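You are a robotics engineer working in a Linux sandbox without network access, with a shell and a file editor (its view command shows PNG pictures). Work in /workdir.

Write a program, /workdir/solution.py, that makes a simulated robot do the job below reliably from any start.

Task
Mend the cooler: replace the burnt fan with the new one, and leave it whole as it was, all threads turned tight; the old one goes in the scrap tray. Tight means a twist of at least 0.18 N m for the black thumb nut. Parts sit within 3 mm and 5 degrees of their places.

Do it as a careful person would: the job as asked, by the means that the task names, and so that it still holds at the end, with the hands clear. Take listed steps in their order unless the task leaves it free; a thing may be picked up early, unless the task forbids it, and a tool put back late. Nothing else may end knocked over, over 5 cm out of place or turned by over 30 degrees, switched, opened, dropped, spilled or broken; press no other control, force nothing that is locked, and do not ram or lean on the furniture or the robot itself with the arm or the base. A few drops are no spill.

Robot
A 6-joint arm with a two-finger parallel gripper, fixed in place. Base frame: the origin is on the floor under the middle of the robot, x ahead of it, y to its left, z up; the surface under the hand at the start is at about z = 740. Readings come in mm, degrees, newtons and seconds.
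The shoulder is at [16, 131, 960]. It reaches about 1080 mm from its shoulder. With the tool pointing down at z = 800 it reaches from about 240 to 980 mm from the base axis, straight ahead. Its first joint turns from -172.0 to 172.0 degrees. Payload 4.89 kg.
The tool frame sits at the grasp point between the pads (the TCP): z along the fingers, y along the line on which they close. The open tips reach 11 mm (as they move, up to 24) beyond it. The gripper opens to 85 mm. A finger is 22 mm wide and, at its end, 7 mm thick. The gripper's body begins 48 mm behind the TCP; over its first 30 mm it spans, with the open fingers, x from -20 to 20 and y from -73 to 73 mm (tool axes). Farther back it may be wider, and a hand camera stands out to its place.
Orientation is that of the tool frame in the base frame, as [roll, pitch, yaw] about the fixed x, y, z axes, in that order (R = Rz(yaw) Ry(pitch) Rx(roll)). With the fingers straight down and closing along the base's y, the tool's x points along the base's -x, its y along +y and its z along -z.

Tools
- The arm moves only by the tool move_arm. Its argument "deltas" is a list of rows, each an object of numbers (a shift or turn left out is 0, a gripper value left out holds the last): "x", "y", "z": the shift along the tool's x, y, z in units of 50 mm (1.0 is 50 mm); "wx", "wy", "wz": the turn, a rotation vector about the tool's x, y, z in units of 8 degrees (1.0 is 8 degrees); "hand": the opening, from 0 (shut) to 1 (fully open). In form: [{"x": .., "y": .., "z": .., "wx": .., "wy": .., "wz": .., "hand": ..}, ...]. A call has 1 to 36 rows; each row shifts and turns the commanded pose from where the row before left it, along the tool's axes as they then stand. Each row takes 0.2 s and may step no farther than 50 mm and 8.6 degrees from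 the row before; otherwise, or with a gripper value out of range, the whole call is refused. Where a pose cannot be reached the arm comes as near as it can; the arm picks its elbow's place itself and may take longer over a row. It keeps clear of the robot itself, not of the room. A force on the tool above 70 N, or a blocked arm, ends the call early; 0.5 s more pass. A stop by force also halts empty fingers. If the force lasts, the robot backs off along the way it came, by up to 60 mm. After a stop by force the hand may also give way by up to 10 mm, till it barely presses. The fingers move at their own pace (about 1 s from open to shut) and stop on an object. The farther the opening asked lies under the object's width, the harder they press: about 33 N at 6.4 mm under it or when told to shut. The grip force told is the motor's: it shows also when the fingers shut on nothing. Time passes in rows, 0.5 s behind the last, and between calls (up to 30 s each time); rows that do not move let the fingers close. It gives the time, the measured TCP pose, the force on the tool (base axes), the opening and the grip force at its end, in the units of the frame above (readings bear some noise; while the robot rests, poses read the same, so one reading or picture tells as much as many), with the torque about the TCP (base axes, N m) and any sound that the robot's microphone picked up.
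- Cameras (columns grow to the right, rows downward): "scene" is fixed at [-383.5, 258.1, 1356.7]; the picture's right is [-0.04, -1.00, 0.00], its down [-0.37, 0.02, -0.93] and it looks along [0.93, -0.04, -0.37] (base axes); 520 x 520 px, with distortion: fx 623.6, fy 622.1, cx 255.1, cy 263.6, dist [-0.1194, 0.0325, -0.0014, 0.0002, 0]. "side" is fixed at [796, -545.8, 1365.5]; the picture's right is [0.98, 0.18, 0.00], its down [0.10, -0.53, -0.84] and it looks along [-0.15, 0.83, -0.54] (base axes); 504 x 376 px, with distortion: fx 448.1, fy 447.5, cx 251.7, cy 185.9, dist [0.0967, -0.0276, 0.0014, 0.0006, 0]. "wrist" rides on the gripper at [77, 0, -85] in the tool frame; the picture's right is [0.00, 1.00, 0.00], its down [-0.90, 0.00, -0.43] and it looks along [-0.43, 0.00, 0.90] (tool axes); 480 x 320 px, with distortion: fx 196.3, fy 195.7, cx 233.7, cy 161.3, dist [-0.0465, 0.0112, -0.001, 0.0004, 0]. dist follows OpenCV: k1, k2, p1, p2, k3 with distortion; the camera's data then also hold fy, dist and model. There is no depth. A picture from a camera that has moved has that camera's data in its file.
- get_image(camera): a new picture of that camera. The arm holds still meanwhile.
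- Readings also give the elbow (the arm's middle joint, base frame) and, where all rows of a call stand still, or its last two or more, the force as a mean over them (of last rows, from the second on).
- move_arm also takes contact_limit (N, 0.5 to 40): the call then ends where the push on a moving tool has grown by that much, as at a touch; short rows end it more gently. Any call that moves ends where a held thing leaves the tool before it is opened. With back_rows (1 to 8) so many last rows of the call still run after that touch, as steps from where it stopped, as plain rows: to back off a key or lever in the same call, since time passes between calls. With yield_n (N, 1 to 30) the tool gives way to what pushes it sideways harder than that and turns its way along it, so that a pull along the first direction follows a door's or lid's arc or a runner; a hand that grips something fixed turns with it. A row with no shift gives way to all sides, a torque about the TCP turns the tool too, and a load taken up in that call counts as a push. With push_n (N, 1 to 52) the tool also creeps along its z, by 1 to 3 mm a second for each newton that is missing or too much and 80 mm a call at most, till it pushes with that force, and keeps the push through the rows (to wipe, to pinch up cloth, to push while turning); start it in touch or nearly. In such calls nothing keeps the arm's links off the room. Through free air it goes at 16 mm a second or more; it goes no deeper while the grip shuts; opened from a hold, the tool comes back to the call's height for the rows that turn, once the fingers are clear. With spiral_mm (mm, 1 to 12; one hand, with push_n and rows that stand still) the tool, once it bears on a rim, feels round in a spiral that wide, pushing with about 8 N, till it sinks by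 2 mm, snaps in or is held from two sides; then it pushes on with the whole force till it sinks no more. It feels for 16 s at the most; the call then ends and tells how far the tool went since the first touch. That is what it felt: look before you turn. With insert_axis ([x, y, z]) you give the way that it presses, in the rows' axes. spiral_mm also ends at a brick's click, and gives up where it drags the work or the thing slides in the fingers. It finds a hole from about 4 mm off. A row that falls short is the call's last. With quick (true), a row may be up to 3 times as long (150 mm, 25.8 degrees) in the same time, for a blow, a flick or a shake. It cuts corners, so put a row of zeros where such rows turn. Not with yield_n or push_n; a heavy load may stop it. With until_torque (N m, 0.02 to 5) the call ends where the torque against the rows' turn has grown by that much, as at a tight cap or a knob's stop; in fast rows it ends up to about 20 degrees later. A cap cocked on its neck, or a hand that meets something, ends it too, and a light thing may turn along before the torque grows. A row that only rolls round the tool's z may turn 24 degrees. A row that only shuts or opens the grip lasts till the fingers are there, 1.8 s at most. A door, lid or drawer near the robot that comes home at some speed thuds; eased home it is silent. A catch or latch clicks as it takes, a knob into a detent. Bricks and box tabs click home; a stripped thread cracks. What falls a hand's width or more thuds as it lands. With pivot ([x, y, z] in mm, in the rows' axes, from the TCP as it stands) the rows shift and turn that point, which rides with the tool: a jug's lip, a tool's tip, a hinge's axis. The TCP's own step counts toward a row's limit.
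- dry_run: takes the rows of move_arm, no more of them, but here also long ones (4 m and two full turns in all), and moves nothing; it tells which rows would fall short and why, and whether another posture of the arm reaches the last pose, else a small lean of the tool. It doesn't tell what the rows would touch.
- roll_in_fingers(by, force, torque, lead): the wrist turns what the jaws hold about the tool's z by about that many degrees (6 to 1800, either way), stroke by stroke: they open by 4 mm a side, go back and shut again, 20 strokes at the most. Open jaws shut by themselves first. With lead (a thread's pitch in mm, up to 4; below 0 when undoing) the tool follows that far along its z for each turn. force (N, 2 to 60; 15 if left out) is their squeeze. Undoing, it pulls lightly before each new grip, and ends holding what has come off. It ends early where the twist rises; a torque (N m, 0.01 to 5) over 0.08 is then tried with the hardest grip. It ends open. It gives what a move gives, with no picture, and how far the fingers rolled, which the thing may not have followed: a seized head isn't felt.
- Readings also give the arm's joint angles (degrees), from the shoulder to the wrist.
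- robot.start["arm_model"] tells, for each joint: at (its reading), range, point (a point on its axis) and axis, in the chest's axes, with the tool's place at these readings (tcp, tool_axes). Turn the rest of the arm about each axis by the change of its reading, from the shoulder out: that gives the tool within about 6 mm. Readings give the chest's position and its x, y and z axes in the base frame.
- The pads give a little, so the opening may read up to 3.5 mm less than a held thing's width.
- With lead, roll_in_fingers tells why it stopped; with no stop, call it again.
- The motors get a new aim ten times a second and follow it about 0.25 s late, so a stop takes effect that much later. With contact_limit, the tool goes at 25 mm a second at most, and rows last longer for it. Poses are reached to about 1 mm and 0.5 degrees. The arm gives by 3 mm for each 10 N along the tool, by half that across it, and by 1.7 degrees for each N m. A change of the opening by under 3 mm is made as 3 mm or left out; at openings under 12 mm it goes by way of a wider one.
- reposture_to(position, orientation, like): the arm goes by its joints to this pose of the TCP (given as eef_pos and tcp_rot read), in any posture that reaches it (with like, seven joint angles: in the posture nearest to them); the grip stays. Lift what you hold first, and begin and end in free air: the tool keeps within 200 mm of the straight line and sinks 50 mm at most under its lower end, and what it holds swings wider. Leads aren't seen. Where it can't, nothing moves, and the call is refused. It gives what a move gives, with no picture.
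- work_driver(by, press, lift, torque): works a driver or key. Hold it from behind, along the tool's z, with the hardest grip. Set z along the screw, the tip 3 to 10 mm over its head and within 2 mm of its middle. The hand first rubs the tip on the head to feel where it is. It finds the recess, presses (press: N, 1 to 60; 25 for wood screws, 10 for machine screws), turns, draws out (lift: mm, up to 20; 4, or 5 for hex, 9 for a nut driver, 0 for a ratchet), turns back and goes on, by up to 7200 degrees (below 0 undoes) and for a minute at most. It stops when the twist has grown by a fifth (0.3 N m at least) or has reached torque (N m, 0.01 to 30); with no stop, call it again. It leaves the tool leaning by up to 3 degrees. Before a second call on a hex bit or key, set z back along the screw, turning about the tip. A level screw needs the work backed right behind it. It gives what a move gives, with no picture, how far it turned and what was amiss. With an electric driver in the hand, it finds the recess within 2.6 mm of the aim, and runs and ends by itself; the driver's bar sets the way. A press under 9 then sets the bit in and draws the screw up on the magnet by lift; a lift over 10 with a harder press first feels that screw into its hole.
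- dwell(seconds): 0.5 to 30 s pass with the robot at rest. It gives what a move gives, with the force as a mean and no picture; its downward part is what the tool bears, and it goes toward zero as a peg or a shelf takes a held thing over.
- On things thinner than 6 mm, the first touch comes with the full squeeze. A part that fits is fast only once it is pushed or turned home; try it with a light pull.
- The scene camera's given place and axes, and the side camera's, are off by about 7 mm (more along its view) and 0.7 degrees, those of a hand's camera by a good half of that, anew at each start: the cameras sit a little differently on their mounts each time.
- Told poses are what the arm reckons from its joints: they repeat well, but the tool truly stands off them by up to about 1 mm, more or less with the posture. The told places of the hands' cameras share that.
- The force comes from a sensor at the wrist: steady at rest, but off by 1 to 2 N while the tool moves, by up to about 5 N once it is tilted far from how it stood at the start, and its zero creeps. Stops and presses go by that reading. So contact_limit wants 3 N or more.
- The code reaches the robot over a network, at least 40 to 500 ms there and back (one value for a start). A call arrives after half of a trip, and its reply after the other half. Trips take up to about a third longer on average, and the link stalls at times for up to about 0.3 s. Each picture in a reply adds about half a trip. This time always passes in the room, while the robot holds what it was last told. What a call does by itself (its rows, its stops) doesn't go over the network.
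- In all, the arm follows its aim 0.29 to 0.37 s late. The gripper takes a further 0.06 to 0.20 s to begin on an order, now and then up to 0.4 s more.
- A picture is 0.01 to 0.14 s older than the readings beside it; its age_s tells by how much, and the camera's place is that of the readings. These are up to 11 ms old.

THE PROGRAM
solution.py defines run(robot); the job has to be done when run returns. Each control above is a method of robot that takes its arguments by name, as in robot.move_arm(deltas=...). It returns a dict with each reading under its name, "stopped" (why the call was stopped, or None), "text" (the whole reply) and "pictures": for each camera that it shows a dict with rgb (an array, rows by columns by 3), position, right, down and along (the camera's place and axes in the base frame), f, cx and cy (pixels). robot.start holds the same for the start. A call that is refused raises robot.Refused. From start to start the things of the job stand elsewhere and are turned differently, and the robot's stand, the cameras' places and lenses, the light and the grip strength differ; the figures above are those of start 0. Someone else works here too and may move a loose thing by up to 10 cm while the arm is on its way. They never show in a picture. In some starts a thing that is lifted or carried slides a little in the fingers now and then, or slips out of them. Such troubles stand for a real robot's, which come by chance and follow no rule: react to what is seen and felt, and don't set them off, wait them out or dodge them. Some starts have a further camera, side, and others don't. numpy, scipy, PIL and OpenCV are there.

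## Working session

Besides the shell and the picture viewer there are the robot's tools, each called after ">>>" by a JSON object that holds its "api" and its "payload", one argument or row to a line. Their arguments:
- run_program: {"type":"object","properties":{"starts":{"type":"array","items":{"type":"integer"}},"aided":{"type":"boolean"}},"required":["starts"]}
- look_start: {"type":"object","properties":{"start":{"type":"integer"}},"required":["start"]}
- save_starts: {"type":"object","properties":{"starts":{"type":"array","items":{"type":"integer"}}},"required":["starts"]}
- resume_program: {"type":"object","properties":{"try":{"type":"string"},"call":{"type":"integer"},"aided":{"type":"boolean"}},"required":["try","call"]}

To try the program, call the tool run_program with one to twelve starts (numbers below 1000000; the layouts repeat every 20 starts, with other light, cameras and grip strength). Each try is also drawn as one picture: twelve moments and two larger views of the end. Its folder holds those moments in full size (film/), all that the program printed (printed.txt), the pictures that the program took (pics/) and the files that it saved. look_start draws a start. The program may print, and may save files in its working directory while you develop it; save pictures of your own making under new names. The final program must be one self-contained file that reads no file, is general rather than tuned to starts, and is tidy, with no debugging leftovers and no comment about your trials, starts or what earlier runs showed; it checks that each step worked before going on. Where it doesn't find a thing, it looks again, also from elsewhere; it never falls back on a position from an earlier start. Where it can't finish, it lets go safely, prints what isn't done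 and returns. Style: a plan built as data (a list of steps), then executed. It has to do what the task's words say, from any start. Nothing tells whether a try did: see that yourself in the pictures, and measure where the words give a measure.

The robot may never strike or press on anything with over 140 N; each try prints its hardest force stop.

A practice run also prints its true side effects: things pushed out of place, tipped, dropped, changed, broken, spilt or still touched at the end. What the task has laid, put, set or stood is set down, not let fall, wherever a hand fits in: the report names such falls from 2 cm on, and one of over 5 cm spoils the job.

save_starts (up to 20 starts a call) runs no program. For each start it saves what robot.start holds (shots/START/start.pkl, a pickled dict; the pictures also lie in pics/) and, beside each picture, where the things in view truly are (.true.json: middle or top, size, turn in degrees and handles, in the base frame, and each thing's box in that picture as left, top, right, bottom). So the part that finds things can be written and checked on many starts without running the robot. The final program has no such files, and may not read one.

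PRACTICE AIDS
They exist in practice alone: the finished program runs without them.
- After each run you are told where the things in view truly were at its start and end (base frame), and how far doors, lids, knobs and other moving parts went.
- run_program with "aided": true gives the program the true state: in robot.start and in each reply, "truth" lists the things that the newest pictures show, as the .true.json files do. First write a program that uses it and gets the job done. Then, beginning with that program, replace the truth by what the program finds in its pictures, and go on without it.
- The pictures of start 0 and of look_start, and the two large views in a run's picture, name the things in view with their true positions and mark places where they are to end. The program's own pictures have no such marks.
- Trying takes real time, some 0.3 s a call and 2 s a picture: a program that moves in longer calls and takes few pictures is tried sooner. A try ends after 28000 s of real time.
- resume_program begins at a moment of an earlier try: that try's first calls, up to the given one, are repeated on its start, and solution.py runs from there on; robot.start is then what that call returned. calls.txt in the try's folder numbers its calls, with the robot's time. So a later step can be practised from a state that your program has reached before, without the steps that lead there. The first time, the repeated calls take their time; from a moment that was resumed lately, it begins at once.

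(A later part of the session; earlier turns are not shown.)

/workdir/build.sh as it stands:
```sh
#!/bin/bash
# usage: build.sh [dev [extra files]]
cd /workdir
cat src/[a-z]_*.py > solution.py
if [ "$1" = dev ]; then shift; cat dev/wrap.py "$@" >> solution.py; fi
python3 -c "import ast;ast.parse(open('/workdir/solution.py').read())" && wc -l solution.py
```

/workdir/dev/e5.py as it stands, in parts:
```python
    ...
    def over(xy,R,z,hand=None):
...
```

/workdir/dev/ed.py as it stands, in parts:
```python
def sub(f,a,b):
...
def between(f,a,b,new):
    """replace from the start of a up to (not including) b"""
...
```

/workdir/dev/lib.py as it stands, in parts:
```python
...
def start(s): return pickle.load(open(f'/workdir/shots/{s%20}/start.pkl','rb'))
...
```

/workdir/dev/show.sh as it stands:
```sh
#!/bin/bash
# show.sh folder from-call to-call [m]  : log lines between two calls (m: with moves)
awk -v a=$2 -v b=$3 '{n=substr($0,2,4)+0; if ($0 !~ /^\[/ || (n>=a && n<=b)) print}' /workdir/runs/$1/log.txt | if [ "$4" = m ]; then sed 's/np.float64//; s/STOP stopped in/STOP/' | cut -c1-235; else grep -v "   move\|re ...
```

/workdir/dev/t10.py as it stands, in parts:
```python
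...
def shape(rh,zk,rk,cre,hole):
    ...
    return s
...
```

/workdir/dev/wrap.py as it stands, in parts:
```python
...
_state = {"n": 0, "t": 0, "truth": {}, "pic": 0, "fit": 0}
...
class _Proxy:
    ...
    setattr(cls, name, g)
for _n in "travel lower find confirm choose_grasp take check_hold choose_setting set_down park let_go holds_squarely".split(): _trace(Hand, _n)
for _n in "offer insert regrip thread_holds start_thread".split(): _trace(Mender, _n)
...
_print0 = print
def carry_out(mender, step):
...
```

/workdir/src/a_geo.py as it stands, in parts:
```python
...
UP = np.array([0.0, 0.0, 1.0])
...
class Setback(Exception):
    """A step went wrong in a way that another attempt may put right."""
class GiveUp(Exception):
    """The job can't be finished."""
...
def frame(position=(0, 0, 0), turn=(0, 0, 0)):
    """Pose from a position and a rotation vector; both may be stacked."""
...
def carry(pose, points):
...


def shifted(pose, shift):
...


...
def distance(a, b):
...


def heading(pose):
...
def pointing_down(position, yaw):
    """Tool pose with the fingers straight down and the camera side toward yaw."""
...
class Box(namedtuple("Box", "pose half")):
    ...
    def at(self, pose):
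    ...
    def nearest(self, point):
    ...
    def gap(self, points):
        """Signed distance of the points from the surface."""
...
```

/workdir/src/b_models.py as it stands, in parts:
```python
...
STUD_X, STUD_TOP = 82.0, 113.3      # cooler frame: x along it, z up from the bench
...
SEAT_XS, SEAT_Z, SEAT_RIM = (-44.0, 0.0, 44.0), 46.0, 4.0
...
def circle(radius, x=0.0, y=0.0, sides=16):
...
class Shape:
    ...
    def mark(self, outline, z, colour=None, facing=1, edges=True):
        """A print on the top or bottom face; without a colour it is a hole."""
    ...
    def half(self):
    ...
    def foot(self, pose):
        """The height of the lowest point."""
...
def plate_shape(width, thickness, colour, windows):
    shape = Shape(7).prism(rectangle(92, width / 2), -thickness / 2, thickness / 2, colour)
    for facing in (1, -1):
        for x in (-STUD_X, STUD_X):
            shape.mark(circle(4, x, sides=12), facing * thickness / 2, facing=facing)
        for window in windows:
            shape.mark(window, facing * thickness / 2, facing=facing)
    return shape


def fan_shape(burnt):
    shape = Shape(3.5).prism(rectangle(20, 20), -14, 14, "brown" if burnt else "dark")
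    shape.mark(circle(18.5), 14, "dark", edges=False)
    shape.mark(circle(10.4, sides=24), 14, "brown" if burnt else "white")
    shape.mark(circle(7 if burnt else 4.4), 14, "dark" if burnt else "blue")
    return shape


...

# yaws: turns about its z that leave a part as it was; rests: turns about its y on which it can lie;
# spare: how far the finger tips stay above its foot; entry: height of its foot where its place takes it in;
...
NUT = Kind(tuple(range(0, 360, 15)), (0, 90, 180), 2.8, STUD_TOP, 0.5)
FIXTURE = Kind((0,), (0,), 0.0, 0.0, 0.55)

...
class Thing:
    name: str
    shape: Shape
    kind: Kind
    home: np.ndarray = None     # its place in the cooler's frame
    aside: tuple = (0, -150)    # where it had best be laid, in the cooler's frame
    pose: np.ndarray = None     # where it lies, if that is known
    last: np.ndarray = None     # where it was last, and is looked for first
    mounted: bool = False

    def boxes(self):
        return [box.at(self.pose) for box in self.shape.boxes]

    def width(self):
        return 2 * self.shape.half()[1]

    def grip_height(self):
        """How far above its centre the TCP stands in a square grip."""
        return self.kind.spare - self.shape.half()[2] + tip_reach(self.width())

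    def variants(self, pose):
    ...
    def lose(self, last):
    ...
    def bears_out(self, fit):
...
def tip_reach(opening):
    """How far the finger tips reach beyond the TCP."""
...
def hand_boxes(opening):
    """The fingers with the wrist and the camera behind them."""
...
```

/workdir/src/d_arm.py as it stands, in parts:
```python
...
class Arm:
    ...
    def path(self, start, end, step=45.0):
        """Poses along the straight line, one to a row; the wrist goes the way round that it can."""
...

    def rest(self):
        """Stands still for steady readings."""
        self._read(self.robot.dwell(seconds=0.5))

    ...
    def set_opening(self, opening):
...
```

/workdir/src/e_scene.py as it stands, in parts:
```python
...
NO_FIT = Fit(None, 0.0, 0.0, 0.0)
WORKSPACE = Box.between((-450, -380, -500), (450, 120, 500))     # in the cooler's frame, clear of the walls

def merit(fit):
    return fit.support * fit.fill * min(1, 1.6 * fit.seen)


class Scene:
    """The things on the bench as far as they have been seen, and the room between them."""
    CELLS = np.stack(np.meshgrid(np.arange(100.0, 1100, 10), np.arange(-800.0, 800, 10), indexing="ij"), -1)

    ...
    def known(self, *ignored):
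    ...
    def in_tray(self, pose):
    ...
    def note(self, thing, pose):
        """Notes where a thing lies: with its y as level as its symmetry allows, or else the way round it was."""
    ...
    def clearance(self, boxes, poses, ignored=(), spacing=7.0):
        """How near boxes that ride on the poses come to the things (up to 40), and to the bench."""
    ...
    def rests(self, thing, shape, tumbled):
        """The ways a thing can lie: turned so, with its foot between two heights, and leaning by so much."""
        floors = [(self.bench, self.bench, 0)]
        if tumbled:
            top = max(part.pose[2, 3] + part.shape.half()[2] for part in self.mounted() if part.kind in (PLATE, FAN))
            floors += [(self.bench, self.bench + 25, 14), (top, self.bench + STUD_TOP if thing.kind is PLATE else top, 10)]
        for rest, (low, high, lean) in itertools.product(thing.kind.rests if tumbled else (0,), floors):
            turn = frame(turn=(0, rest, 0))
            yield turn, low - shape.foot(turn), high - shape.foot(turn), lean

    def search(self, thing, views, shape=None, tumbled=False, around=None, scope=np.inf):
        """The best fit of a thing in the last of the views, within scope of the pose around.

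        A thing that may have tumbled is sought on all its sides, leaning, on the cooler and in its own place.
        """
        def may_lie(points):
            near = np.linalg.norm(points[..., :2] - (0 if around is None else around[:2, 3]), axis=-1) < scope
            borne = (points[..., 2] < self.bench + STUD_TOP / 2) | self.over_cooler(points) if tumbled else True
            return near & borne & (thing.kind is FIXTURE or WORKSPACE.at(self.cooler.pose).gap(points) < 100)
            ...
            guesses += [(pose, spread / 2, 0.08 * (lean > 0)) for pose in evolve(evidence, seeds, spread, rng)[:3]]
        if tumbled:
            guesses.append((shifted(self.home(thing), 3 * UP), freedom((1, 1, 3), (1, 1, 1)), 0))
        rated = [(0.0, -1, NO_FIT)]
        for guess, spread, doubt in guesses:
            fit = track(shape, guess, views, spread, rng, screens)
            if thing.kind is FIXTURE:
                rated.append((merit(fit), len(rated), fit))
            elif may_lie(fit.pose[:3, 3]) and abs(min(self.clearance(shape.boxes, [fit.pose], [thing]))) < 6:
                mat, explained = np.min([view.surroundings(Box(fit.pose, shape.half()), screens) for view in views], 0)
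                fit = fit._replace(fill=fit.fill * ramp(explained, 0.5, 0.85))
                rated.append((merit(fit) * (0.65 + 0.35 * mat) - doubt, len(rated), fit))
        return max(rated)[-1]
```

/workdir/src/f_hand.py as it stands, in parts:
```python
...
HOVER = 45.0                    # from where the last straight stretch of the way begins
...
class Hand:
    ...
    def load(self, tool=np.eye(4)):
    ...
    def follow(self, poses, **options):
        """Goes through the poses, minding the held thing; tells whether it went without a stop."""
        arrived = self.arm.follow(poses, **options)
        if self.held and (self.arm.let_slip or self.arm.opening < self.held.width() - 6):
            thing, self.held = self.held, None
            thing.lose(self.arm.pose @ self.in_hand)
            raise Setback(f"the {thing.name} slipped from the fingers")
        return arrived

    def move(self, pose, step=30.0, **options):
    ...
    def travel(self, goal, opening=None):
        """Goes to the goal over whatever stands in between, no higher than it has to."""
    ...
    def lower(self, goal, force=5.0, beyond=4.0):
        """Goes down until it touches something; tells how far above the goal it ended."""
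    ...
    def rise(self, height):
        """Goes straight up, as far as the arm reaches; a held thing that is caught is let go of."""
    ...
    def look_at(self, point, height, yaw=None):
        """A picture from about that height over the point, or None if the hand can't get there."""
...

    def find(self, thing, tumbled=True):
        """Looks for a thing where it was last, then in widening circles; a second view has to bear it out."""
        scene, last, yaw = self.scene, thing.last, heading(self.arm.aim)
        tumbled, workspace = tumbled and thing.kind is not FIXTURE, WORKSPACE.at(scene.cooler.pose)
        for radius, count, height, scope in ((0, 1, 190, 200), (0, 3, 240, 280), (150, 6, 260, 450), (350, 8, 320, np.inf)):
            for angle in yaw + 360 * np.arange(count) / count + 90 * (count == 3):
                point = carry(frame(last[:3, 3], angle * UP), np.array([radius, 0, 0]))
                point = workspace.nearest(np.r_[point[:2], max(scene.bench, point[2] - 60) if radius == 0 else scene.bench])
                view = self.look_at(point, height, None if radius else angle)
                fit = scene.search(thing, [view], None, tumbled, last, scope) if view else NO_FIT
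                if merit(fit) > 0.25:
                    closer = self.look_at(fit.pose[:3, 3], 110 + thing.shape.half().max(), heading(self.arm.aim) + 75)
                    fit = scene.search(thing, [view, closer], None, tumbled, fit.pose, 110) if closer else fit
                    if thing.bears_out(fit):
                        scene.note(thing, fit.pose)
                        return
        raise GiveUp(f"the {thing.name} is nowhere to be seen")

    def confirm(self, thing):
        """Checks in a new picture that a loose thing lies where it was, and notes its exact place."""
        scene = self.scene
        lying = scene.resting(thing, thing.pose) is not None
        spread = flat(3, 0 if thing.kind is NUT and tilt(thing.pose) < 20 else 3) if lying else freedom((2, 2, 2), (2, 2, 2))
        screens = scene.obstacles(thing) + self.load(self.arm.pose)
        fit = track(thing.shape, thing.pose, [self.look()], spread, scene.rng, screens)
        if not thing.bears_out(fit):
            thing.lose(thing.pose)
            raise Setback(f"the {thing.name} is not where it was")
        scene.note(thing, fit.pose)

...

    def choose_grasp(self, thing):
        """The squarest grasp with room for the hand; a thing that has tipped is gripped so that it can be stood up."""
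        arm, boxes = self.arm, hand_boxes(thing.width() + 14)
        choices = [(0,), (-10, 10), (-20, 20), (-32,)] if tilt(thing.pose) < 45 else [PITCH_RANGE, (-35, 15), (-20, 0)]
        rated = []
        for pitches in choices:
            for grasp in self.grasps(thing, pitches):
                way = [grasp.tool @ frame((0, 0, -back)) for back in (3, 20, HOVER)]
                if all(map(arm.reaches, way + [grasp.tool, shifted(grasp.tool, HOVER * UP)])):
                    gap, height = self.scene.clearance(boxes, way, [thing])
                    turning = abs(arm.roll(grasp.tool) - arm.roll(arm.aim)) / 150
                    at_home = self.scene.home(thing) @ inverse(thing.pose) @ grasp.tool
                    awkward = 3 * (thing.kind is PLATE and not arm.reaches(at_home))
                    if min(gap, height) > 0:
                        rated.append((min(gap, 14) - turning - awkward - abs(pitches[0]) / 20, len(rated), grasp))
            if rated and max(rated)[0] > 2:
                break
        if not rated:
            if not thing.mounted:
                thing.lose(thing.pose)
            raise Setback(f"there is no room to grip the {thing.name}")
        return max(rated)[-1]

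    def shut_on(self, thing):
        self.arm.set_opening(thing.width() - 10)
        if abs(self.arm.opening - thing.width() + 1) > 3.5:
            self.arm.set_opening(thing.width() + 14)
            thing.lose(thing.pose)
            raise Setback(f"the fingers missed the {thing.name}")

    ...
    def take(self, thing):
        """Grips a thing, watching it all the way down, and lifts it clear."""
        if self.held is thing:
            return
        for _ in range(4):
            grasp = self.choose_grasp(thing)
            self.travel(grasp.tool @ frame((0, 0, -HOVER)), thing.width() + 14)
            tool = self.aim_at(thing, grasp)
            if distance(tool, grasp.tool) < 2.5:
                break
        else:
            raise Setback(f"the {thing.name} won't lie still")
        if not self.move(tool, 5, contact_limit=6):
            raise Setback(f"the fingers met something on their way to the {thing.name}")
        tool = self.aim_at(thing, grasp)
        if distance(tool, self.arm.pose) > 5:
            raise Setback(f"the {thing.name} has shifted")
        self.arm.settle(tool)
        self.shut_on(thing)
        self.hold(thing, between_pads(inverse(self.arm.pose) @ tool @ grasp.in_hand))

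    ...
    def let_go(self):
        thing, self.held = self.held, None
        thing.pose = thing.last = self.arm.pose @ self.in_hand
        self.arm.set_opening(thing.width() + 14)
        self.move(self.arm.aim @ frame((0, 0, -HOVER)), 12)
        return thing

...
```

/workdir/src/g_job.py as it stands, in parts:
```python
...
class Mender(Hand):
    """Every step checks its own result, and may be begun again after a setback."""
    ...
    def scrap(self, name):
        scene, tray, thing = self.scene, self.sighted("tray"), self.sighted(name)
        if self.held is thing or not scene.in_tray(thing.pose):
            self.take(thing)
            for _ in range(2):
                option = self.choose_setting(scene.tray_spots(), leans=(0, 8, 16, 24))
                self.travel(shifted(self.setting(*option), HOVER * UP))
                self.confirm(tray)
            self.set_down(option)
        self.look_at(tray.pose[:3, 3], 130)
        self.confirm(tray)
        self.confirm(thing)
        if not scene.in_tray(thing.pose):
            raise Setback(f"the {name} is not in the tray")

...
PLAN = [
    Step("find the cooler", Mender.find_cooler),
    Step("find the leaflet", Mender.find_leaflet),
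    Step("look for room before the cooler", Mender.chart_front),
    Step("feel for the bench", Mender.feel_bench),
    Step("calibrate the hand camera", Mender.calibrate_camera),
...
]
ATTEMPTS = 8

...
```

View /workdir/v/a.png

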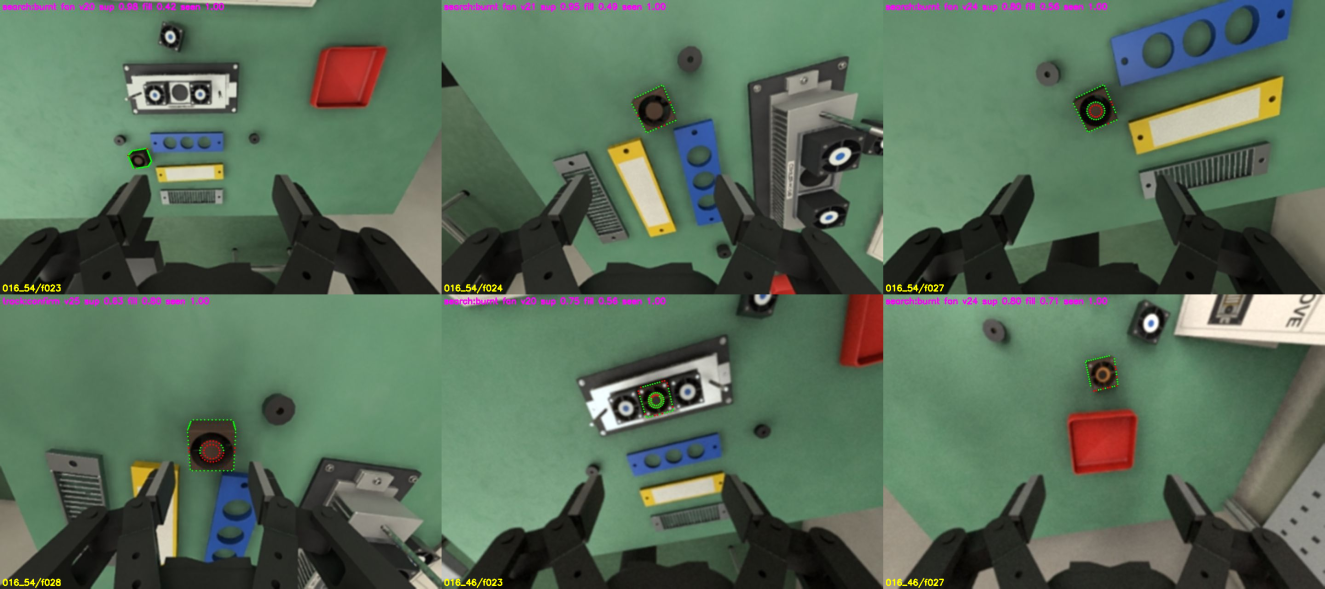

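```bash
cd /workdir; cp -r src dev/src_016; cat dev/ed.py; cat > /tmp/e.py <<'E'
exec(open('/workdir/dev/ed.py').read())
sub('b','''    shape.mark(circle(18.5), 14, "dark", edges=False)
''','''    for facing in (1, -1):
        shape.mark(circle(18.5), facing * 14, "dark", facing, edges=False)
    shape.mark(circle(8.5), -14, "brown" if burnt else "dark", -1, edges=False)
''')
between('b','# yaws: turns about','FIXTURE = Kind','''# yaws: turns about its z that leave a part as it was; rests: the turns in which it can come to lie;
# spare: how far the finger tips stay above its foot; entry: height of its foot where its place takes it in;
# fill: the least share of its surface that has to show the right colour.
Kind = namedtuple("Kind", "yaws rests spare entry fill")
UPRIGHT, PROPPED, ON_SIDE, UPSIDE_DOWN = (0, 0, 0), (60, 0, 0), (0, 90, 0), (0, 180, 0)
PLATE = Kind((0, 180), (UPRIGHT, PROPPED), 1.8, STUD_TOP, 0.82)
FAN = Kind((0, 90, 180, 270), (UPRIGHT, ON_SIDE, UPSIDE_DOWN), 7.0, SEAT_Z + SEAT_RIM, 0.55)
NUT = Kind(tuple(range(0, 360, 15)), (UPRIGHT, ON_SIDE, UPSIDE_DOWN), 2.8, STUD_TOP, 0.5)
''')
sub('b','FIXTURE = Kind((0,), (0,), 0.0, 0.0, 0.55)','FIXTURE = Kind((0,), (UPRIGHT,), 0.0, 0.0, 0.55)')
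sub('b','''    mounted: bool = False
''','''    mounted: bool = False
    fallen: bool = False        # it has slipped from the fingers, and hasn't been set down since
    berth: float = 2.5          # the room that the open fingers need round it while it lies loose
    doubted: tuple = ()         # poses at which it has been sought on poor evidence
''')
sub('e','''thing.kind.rests if tumbled else (0,), floors):
            turn = frame(turn=(0, rest, 0))''','''thing.kind.rests if tumbled else [UPRIGHT], floors):
            turn = frame(turn=rest)''')
sub('e','''def merit(fit):
    return fit.support * fit.fill * min(1, 1.6 * fit.seen)
''','''def merit(fit):
    return fit.support * fit.fill * min(1, 1.6 * fit.seen)


def sure_of(thing, fit):
    return thing.bears_out(fit) and fit.support > 0.72
''')
sub('e','''            elif may_lie(fit.pose[:3, 3]) and abs(min(self.clearance(shape.boxes, [fit.pose], [thing]))) < 6:
''','''            elif may_lie(fit.pose[:3, 3]) and self.could_lie(thing, fit.pose):
''')
sub('e','''    def search(self, thing, views, shape=None''','''    def could_lie(self, thing, pose):
        """Whether something bears the thing there, and no other thing takes up that room."""
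        twins = [other for other in self.known(thing) if other.kind is thing.kind is not PLATE]
        return (all(distance(pose, twin.pose) > 15 for twin in twins)
                and abs(min(self.clearance(thing.shape.boxes, [pose], [thing]))) < 6)

    def search(self, thing, views, shape=None''')
sub('e','''        return max(rated)[-1]
''','''        return max(rated)[-1]

    def review(self, fallen, views):
        """Notes afresh the loose parts that a falling one may have knocked."""
        for thing in self.known(fallen):
            if not thing.mounted and thing.kind is not FIXTURE and distance(thing.pose, fallen.pose) < 150:
                fit = self.search(thing, views, around=thing.pose, scope=120)
                if sure_of(thing, fit):
                    self.note(thing, fit.pose)

    def ways_out(self, thing):
        """Shifts along the bench that give a hemmed-in thing more room, the best first."""
        def room(shift):
            return self.clearance(thing.shape.boxes, [shifted(thing.pose, shift)], [thing])[0]

        centre, workspace, now = thing.pose[:3, 3], WORKSPACE.at(self.cooler.pose), room(0 * UP)
        shifts = [length * np.r_[way, 0] for length in (30, 60, 100) for way in circle(1)
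                  if thing.shape.foot(thing.pose) < self.bench + 25]
        shifts = [shift for shift in shifts if workspace.gap(centre + shift) < max(-20, workspace.gap(centre))
                  and room(shift) > now + 8 and all(room(share * shift) > now - 1 for share in (0.15, 0.3, 0.5, 0.75))]
        return sorted(shifts, key=lambda shift: np.linalg.norm(shift) / 20 - min(room(shift), 32))
''')
sub('f','''            thing, self.held = self.held, None
            thing.lose(self.arm.pose @ self.in_hand)
            raise''','''            thing, self.held = self.held, None
            thing.lose(self.arm.pose @ self.in_hand)
            thing.fallen = True
            raise''')
between('f','    def find(self, thing','    def confirm(self','''    def lookouts(self, last):
        """Where to look for a thing: at its last place, round it, then all over. Gives point, height, yaw and scope."""
        yaw, workspace = heading(self.arm.aim), WORKSPACE.at(self.scene.cooler.pose)
        centre = workspace.nearest(np.r_[last[:2, 3], max(self.scene.bench, last[2, 3] - 60)])
        yield centre, 190, yaw, 200
        for turn in (90, 210, 330):
            yield centre, 240, yaw + turn, 280
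        for way in circle(150, sides=6):
            yield workspace.nearest(np.r_[centre[:2] + way, self.scene.bench]), 260, None, 450
        grid = carry(self.scene.cooler.pose, np.array(list(itertools.product((-330, -110, 110, 330), (-280, -80, 120), [0]))))
        for point in sorted(grid, key=lambda point: np.linalg.norm(point - centre)):
            yield point, 280, None, np.inf

    def find(self, thing, tumbled=True):
        """Looks for a thing till two views bear it out; a poor match only counts once the whole bench has been searched."""
        scene, tumbled, doubtful = self.scene, tumbled and thing.kind is not FIXTURE, []
        for point, height, yaw, scope in self.lookouts(thing.last):
            view = self.look_at(point, height, yaw)
            fit = scene.search(thing, [view], None, tumbled, thing.last, scope) if view else NO_FIT
            if merit(fit) > 0.25:
                views = [view, self.look_at(fit.pose[:3, 3], 110 + thing.shape.half().max(), heading(self.arm.aim) + 75) or view]
                fit = scene.search(thing, views, None, tumbled, fit.pose, 110)
                if sure_of(thing, fit):
                    scene.note(thing, fit.pose)
                    scene.review(thing, views)
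                    return
                doubtful += [fit] * thing.bears_out(fit)
        if not doubtful:
            raise GiveUp(f"the {thing.name} is nowhere to be seen")
        fit = max(doubtful, key=lambda fit: merit(fit) - sum(distance(fit.pose, pose) < 20 for pose in thing.doubted))
        thing.doubted += (fit.pose,)
        scene.note(thing, fit.pose)

''')
sub('f','''    def choose_grasp(self, thing):
        """The squarest grasp with room for the hand; a thing that has tipped is gripped so that it can be stood up."""''',
'''    def choose_grasp(self, thing, berth):
        """The squarest grasp with room for the hand, if any; a thing that has tipped is gripped so that it can be stood up."""''')
sub('f','if min(gap, height) > 0:','if gap > berth and height > 0:')
between('f','''        if not rated:
            if not thing.mounted:''','    def shut_on(self','''        return max(rated)[-1] if rated else None

    def drag_clear(self, thing):
        """Presses on a hemmed-in thing with shut fingers and slides it into the open, if there is a way."""
        arm, scene, boxes = self.arm, self.scene, hand_boxes(0)
        top = thing.pose[:3, 3] + UP / (np.abs(thing.pose[2, :3]) / thing.shape.half()).max()
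        along = heading(thing.pose if abs(thing.pose[2, 0]) < 0.7 else thing.pose @ frame(turn=90 * UP))
        tools = [frame(top, (along + yaw) * UP) @ frame(turn=(0, pitch, 0)) @ pointing_down(tip_reach(0) * UP, 0)
                 for pitch in (0, -20, 20, -35) for yaw in range(0, 360, 45)]
        for shift, tool in itertools.product(scene.ways_out(thing)[:6], tools):
            hover = shifted(tool, HOVER * UP)
            way = [hover, shifted(tool, 20 * UP)] + [shifted(tool, share * shift) for share in np.linspace(0, 1, 6)]
            if all(map(arm.reaches, way)) and scene.clearance(boxes, way, [thing])[0] > 4:
                self.travel(hover, thing.width() + 14)
                self.confirm(thing)
                arm.set_opening(0)
                self.lower(tool, force=4)
                arm.wipe(shift)
                self.rise(HOVER)
                thing.lose(shifted(thing.pose, shift))
                thing.berth = Thing.berth
                raise Setback(f"the {thing.name} had to be slid into the open first")

    def reach_for(self, thing):
        """A grasp on the thing: a roomy one, or a narrow one if it can't be given room."""
        grasp = None if thing.mounted else self.choose_grasp(thing, thing.berth) or self.drag_clear(thing)
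        grasp = grasp or self.choose_grasp(thing, 0)
        if grasp is None:
            if not thing.mounted:
                thing.lose(thing.pose)
            raise Setback(f"there is no room to grip the {thing.name}")
        return grasp

''')
sub('f','grasp = self.choose_grasp(thing)\n','grasp = self.reach_for(thing)\n')
sub('f','''        if not self.move(tool, 5, contact_limit=6):
            raise Setback(f"the fingers met''','''        if not self.move(tool, 5, contact_limit=6):
            thing.berth += 5
            raise Setback(f"the fingers met''')
sub('f','''        thing.pose = thing.last = self.arm.pose @ self.in_hand
''','''        thing.pose = thing.last = self.arm.pose @ self.in_hand
        thing.fallen = False
''')
sub('d','''    def rest(self):''','''    def wipe(self, shift, force=7.0):
        """Moves level by the shift while it presses on what lies under the finger tips."""
        self.follow([self.aim] * 4 + self.path(self.aim, shifted(self.aim, shift), 5), push_n=force)
        self.aim = self.pose

    def rest(self):''')
sub('g','''        if self.held is thing or not scene.in_tray(thing.pose):
            self.take(thing)''','''        if self.held is thing or not scene.in_tray(thing.pose) or (thing.fallen and self.choose_grasp(thing, thing.berth)):
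            self.take(thing)''')
sub('g','ATTEMPTS = 8','ATTEMPTS = 12')
sub('/workdir/dev/wrap.py','"travel lower find confirm choose_grasp','"travel lower find confirm drag_clear choose_grasp')
E
python3 /tmp/e.py
cat > dev/resume.py <<'E'


# ---- resume from a dumped state (practice only)
def run(robot):
    global _log
    import glob
    d, call, step, lost = RESUME
    _log = open("log.txt", "w")
    st = _pickle.load(open([f for f in sorted(glob.glob(f'/workdir/runs/{d}/state_*.pkl')) if int(f[-8:-4]) <= call][-1], 'rb'))
    r = _Proxy(robot); s = robot.get_image(camera="wrist"); s0 = robot.dwell(seconds=0.5)
    full = _pickle.load(open('/workdir/shots/0/start.pkl', 'rb'))
    r.start = dict(s0); r.start["pictures"] = s["pictures"]; r.start["arm_model"] = full["arm_model"]
    m = Mender(r); sc = m.scene; sc.bench, sc.mat = st['bench'], st['mat']
    m.arm.mount.told, m.arm.mount.correction, m.arm.mount.slack = st['told'], st['correction'], 0.5
    if 'burnt fan' in st['things']:
        b = sc.things.pop('fan 2'); b.name, b.shape, b.aside = 'burnt fan', fan_shape(True), (170, -290); sc.things['burnt fan'] = b
    for n, (pose, last, mounted, home) in st['things'].items():
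        t = sc.things[n]; t.pose, t.last, t.mounted, t.home = pose, last, mounted, home
    if lost: sc.things[lost[0]].lose(frame(lost[1]))
    try:
        for s in PLAN[step[0]:step[1]]: carry_out(m, s)
    except Exception:
        _print0(_tb.format_exc(), file=_log, flush=True); _print0(_tb.format_exc()[-300:])
    _print0(f"t={_state['t']} calls={_state['n']}")
E
echo 'RESUME=("016_start48",165,(9,10),("grille",(602,-299,878)))' > /tmp/r.py; ./build.sh dev dev/resume.py /tmp/r.py; sed -n 163,167p runs/016_start48/calls.txt | cut -c1-150; ls shots | head -3
```

```text
def sub(f,a,b):
    f='/workdir/src/'+{'a':'a_geo','b':'b_models','c':'c_vision','d':'d_arm','e':'e_scene','f':'f_hand','g':'g_job'}[f]+'.py' if len(f)==1 else f
    s=open(f).read(); assert s.count(a)==1,(f,a,s.count(a))
    open(f,'w').write(s.replace(a,b))
def between(f,a,b,new):
    """replace from the start of a up to (not including) b"""
    f='/workdir/src/'+{'a':'a_geo','b':'b_models','c':'c_vision','d':'d_arm','e':'e_scene','f':'f_hand','g':'g_job'}[f]+'.py' if len(f)==1 else f
    s=open(f).read(); assert s.count(a)==1,(f,a,s.count(a)); i=s.index(a); j=s.index(b,i+1) if b else len(s)
    open(f,'w').write(s[:i]+new+s[j:])
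1956 solution.py
163 307.7 s move_arm
164 308.6 s move_arm
165 311.0 s move_arm
166 312.7 s move_arm
167 313.9 s dwell
0
1
10
```

>>> {"api": "resume_program", "payload": {
  "try": "016_start48",
  "call": 165,
  "aided": true
}}

```text
start 48: the program ran to its end; ended at 381 s after 23 calls; force stops 0; side effects: none; picture: runs/017_start48/film.png
truly, at the start (base frame, mm): fan middle [680.0, -256.0, 800.0], turned -90.0 degrees; fan middle [601.0, -528.0, 754.0], turned 81.0 degrees; fan middle [680.0, -344.0, 800.0], turned -90.0 degrees; blue fan frame middle [680.0, -300.0, 819.0], turned -90.0 degrees; yellow filter cassette middle [680.0, -300.0, 830.0], turned -90.0 degrees; fan grille middle [680.0, -300.0, 840.0], turned -90.0 degrees; black thumb nut middle [680.0, -218.0, 853.0], turned -90.0 degrees; black thumb nut middle [680.0, -382.0, 853.0], turned -90.0 degrees; burnt fan middle [680.0, -300.0, 800.0], turned -90.0 degrees; scrap tray top [734.0, -592.0, 744.0], turned 166.0 degrees
truly, at the end (base frame, mm): fan middle [680.0, -256.0, 800.0], turned -90.0 degrees; fan middle [601.0, -528.0, 754.0], turned 81.0 degrees; fan middle [680.0, -344.0, 800.0], turned -90.0 degrees; blue fan frame middle [680.0, -300.0, 819.0], turned -90.0 degrees; yellow filter cassette middle [680.0, -300.0, 830.0], turned -90.0 degrees; fan grille middle [557.0, -284.0, 744.0], turned -90.0 degrees; black thumb nut middle [561.0, -130.0, 748.0], turned 24.0 degrees; black thumb nut middle [550.0, -460.0, 748.0], turned 24.0 degrees; burnt fan middle [680.0, -300.0, 800.0], turned -90.0 degrees; scrap tray top [734.0, -592.0, 744.0], turned 166.0 degrees; leaflet middle [860.0, -219.0, 873.0], turned -81.0 degrees; scrap tray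 middle [734.0, -592.0, 755.0], turned 166.0 degrees
t=380.7 calls=21
```

```bash
cd /workdir; dev/show.sh 017_start48 0 30 m | cut -c1-260; echo 'RESUME=("016_start40",215,(13,14),("burnt fan",(774,130,893)))' > /tmp/r.py; ./build.sh dev dev/resume.py /tmp/r.py
```

```text
[   0    0.0] STEP lift off the grille cpu 1 rss 86
[   0    0.0]  > find grille
[   0    0.0]  > travel (601.1,-274.0,1008.0 h-87.9 t180.0) 85.00
[   1  314.2]    move 2 {'x': -24.8, 'y': -24.1, 'z': -72.0, 'wx': 0.2, 'wy': 0.3} {'hand': 85.0} -> [600.6, -274.0, 1007.8] [180.0, -0.3, -87.9] F[0.1, 0.3, -0.3] T[-0.06, 0.02, -0.01] w85.1 j-131.7  
[   2  315.4]    move dwell {'seconds': 0.5} -> [600.6, -274.0, 1007.8] [180.0, -0.3, -87.9] F[0.07, 0.41, -0.34] T[-0.04, 0.01, -0.01] w85.1  
[   3  315.4]   look v001 (600.6,-274.0,1007.8 h-87.9 t179.7)
[   3  315.4]   FIT f001 search:grille v1 sup 0.88 fill 1.00 seen 1.00 (601.6,-299.1,744.7 h90.4 t0.0)  | truth fan grille [602.0, -299.0, 749.0] yaw -90.0 tilt 9 err [-0.4 -0.1 -4.3]
[   3  315.4]  > travel (577.3,-293.5,946.7 h-12.9 t180.0) 85.00
[   4  330.6]    move 36 {'x': 0.6, 'y': -7.5, 'z': 61.3, 'wz': 285.0} {'hand': 85.0} -> [576.4, -293.6, 947.0] [-179.9, 0.0, -13.2] F[0.5, 0.2, -0.2] T[-0.02, 0.07, 0.0] w85.1 j150.5  
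[   5  331.8]    move dwell {'seconds': 0.5} -> [576.4, -293.6, 947.0] [-179.9, 0.0, -13.1] F[0.41, 0.0, -0.18] T[0.01, 0.1, 0.0] w85.1  
[   6  331.8]   look v002 (576.4,-293.6,947.0 h-13.1 t179.9)
[   6  331.8]   FIT f002 search:grille v2 sup 0.78 fill 1.00 seen 1.00 (601.5,-299.1,745.0 h-89.6 t0.0)  | truth fan grille [602.0, -299.0, 749.0] yaw -90.0 tilt 9 err [-0.5 -0.1 -4. ]
[   6  331.8]  > take grille
[   6  331.8]  > choose_grasp grille 2.50
[   6  331.8]  > drag_clear grille
[   6  331.8]  > travel (601.5,-299.1,818.0 h0.4 t180.0) 66.00
[   7  348.5]    move 3 {'x': 24.8, 'y': 1.9, 'z': 128.7, 'wz': -13.3} {'hand': (66.0)} -> [601.2, -299.4, 818.2] [-179.8, -0.2, 0.2] F[0.3, -0.2, 0.0] T[0.01, 0.04, 0.0] w66.4 j138.2  
[   7  348.5]  > confirm grille
[   8  349.6]    move dwell {'seconds': 0.5} -> [601.2, -299.5, 818.5] [-179.9, -0.3, 0.2] F[0.2, -0.13, -0.04] T[0.01, 0.02, -0.01] w66.4  
[   9  349.6]   look v003 (601.2,-299.5,818.5 h0.2 t179.7)
[   9  349.6]   FIT f003 track:confirm v3 sup 0.64 fill 1.00 seen 0.79 (601.6,-300.7,744.5 h-89.8 t0.0)  | truth fan grille [602.0, -299.0, 749.0] yaw -90.0 tilt 9 err [-0.4 -1.7 -4.5]
[   9  349.6]       guess (601.5,-299.1,744.5 h-89.6 t0.0)
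[  10  352.0]    move 1 {} {'hand': 0.0} -> [601.2, -299.3, 818.4] [179.8, -0.2, 0.2] F[0.07, 0.07, 0.15] T[-0.02, 0.02, 0.0] w0.0 j138.4  
[  10  352.0]  > lower (601.5,-299.1,773.0 h0.4 t180.0) force=4
[  11  354.1]    move 7 {'z': 32.0} {'contact_limit': 4} -> [601.4, -299.6, 785.9] [179.8, -0.2, 0.2] F[0.0, 0.6, 0.0] T[-0.1, 0.0, 0.01] w0.0 j138.4  
[  12  356.4]    move 9 {'z': 17.0} {'contact_limit': 4} -> [601.4, -299.5, 775.7] [179.8, -0.2, 0.2] F[0.0, 0.0, -0.1] T[-0.05, 0.01, 0.0] w0.0 j138.4 STOP row 8: the force on the tool changed by as much as was asked; the commanded po
[  12  356.4]  < lower 2.70 cpu 0.0 
[  13  360.6]    move 17 {'x': -56.4, 'y': -23.6, 'z': -0.3} {'push_n': 7.0} -> [546.2, -277.4, 769.5] [179.6, -0.4, 0.2] F[2.9, -0.7, 6.5] T[-0.06, 0.09, -0.01] w0.0 j136.3  
[  14  363.1]    move 9 {'x': 0.3, 'y': 0.3, 'z': -45.0} {'contact_limit': 18} -> [544.7, -276.5, 812.4] [179.8, -0.2, 0.2] F[0.1, 0.2, -0.5] T[-0.04, 0.03, -0.01] w0.0 j136.2  
[  14  363.1] SAYS lift off the grille: the grille had to be slid into the open first
[  15  365.4]    move 8 {'x': 0.3, 'y': 0.3, 'z': -40.0} {'contact_limit': 18} -> [545.2, -276.7, 852.1] [179.8, -0.2, 0.2] F[0.0, 0.2, -0.7] T[-0.04, 0.02, -0.01] w0.0 j136.3  
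[  15  365.4]  > find grille
[  15  365.4]  > travel (520.1,-277.4,930.0 h0.2 t180.0) 85.00
[  16  366.6]    move 2 {'x': -25.7, 'y': 0.3, 'z': -75.6, 'wx': 0.4, 'wy': -0.4} {'hand': 85.0} -> [519.7, -276.7, 927.8] [-179.9, 0.1, 0.2] F[0.0, 0.6, -0.8] T[-0.07, -0.03, -0.03] w52.0 j134.3  
[  17  367.8]    move dwell {'seconds': 0.5} -> [519.7, -276.6, 927.8] [-179.9, 0.1, 0.2] F[0.01, 0.04, 0.07] T[-0.04, -0.03, -0.01] w85.1  
[  18  367.8]   look v004 (519.7,-276.6,927.8 h0.2 t179.9)
[  18  367.8]   FIT f004 search:grille v4 sup 1.00 fill 1.00 seen 1.00 (556.8,-284.5,744.4 h90.2 t0.0)  | truth fan grille [557.0, -284.0, 744.0] yaw -90.0 tilt 0 err [-0.2 -0.5  0.4]
[  18  367.8]  > travel (550.4,-308.7,946.4 h75.2 t180.0) 85.00
[  19  379.3]    move 10 {'x': 7.1, 'y': 39.9, 'z': -16.4, 'wz': -75.0} {'hand': 85.0} -> [550.4, -307.9, 943.3] [-179.6, -0.3, 75.3] F[-0.5, 0.7, -0.3] T[-0.11, -0.04, -0.02] w85.1 j59.2  
[  20  380.7]    move dwell {'seconds': 0.5} -> [550.4, -307.9, 943.2] [-179.7, -0.2, 75.2] F[-0.1, 0.36, -0.17] T[-0.07, 0.0, -0.01] w85.1  
[  21  380.7]   look v005 (550.4,-307.9,943.2 h75.2 t179.6)
[  21  380.7]   FIT f005 search:grille v5 sup 0.99 fill 1.00 seen 1.00 (557.0,-284.5,744.6 h-89.8 t0.0)  | truth fan grille [557.0, -284.0, 744.0] yaw -90.0 tilt 0 err [-0.  -0.5  0.6]
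1956 solution.py
```

>>> {"api": "resume_program", "payload": {
  "try": "016_start40",
  "call": 215,
  "aided": true
}}

```text
start 40: the program ran to its end; ended at 722 s after 117 calls; force stops 0; side effects: none; picture: runs/018_start40/film.png
truly, at the start (base frame, mm): fan middle [591.0, 300.0, 800.0], turned -45.0 degrees; fan middle [828.0, 138.0, 754.0], turned 33.0 degrees; fan middle [653.0, 238.0, 800.0], turned -45.0 degrees; blue fan frame middle [622.0, 269.0, 819.0], turned -45.0 degrees; yellow filter cassette middle [622.0, 269.0, 830.0], turned -45.0 degrees; fan grille middle [622.0, 269.0, 840.0], turned -45.0 degrees; black thumb nut middle [564.0, 327.0, 853.0], turned -45.0 degrees; black thumb nut middle [680.0, 211.0, 853.0], turned -45.0 degrees; burnt fan middle [622.0, 269.0, 800.0], turned -45.0 degrees; scrap tray top [887.0, 32.0, 744.0], turned -45.0 degrees; leaflet middle [878.0, 343.0, 873.0], turned -42.0 degrees
truly, at the end (base frame, mm): fan middle [591.0, 300.0, 800.0], turned -45.0 degrees; fan middle [828.0, 138.0, 754.0], turned 33.0 degrees; fan middle [653.0, 238.0, 800.0], turned -45.0 degrees; blue fan frame middle [530.0, 177.0, 745.0], turned -45.0 degrees; yellow filter cassette middle [467.0, 113.0, 746.0], turned -45.0 degrees; fan grille middle [401.0, 50.0, 744.0], turned -45.0 degrees; black thumb nut middle [417.0, 307.0, 748.0], turned 64.0 degrees; black thumb nut middle [656.0, 64.0, 748.0], turned 83.0 degrees; burnt fan middle [888.0, 31.0, 758.0], turned -136.0 degrees; scrap tray top [888.0, 32.0, 744.0], turned -45.0 degrees; scrap tray middle [888.0, 32.0, 755.0], turned -45.0 degrees; leaflet middle [878.0, 343.0, 873.0], turned -42.0 degrees
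t=722.1 calls=115
```

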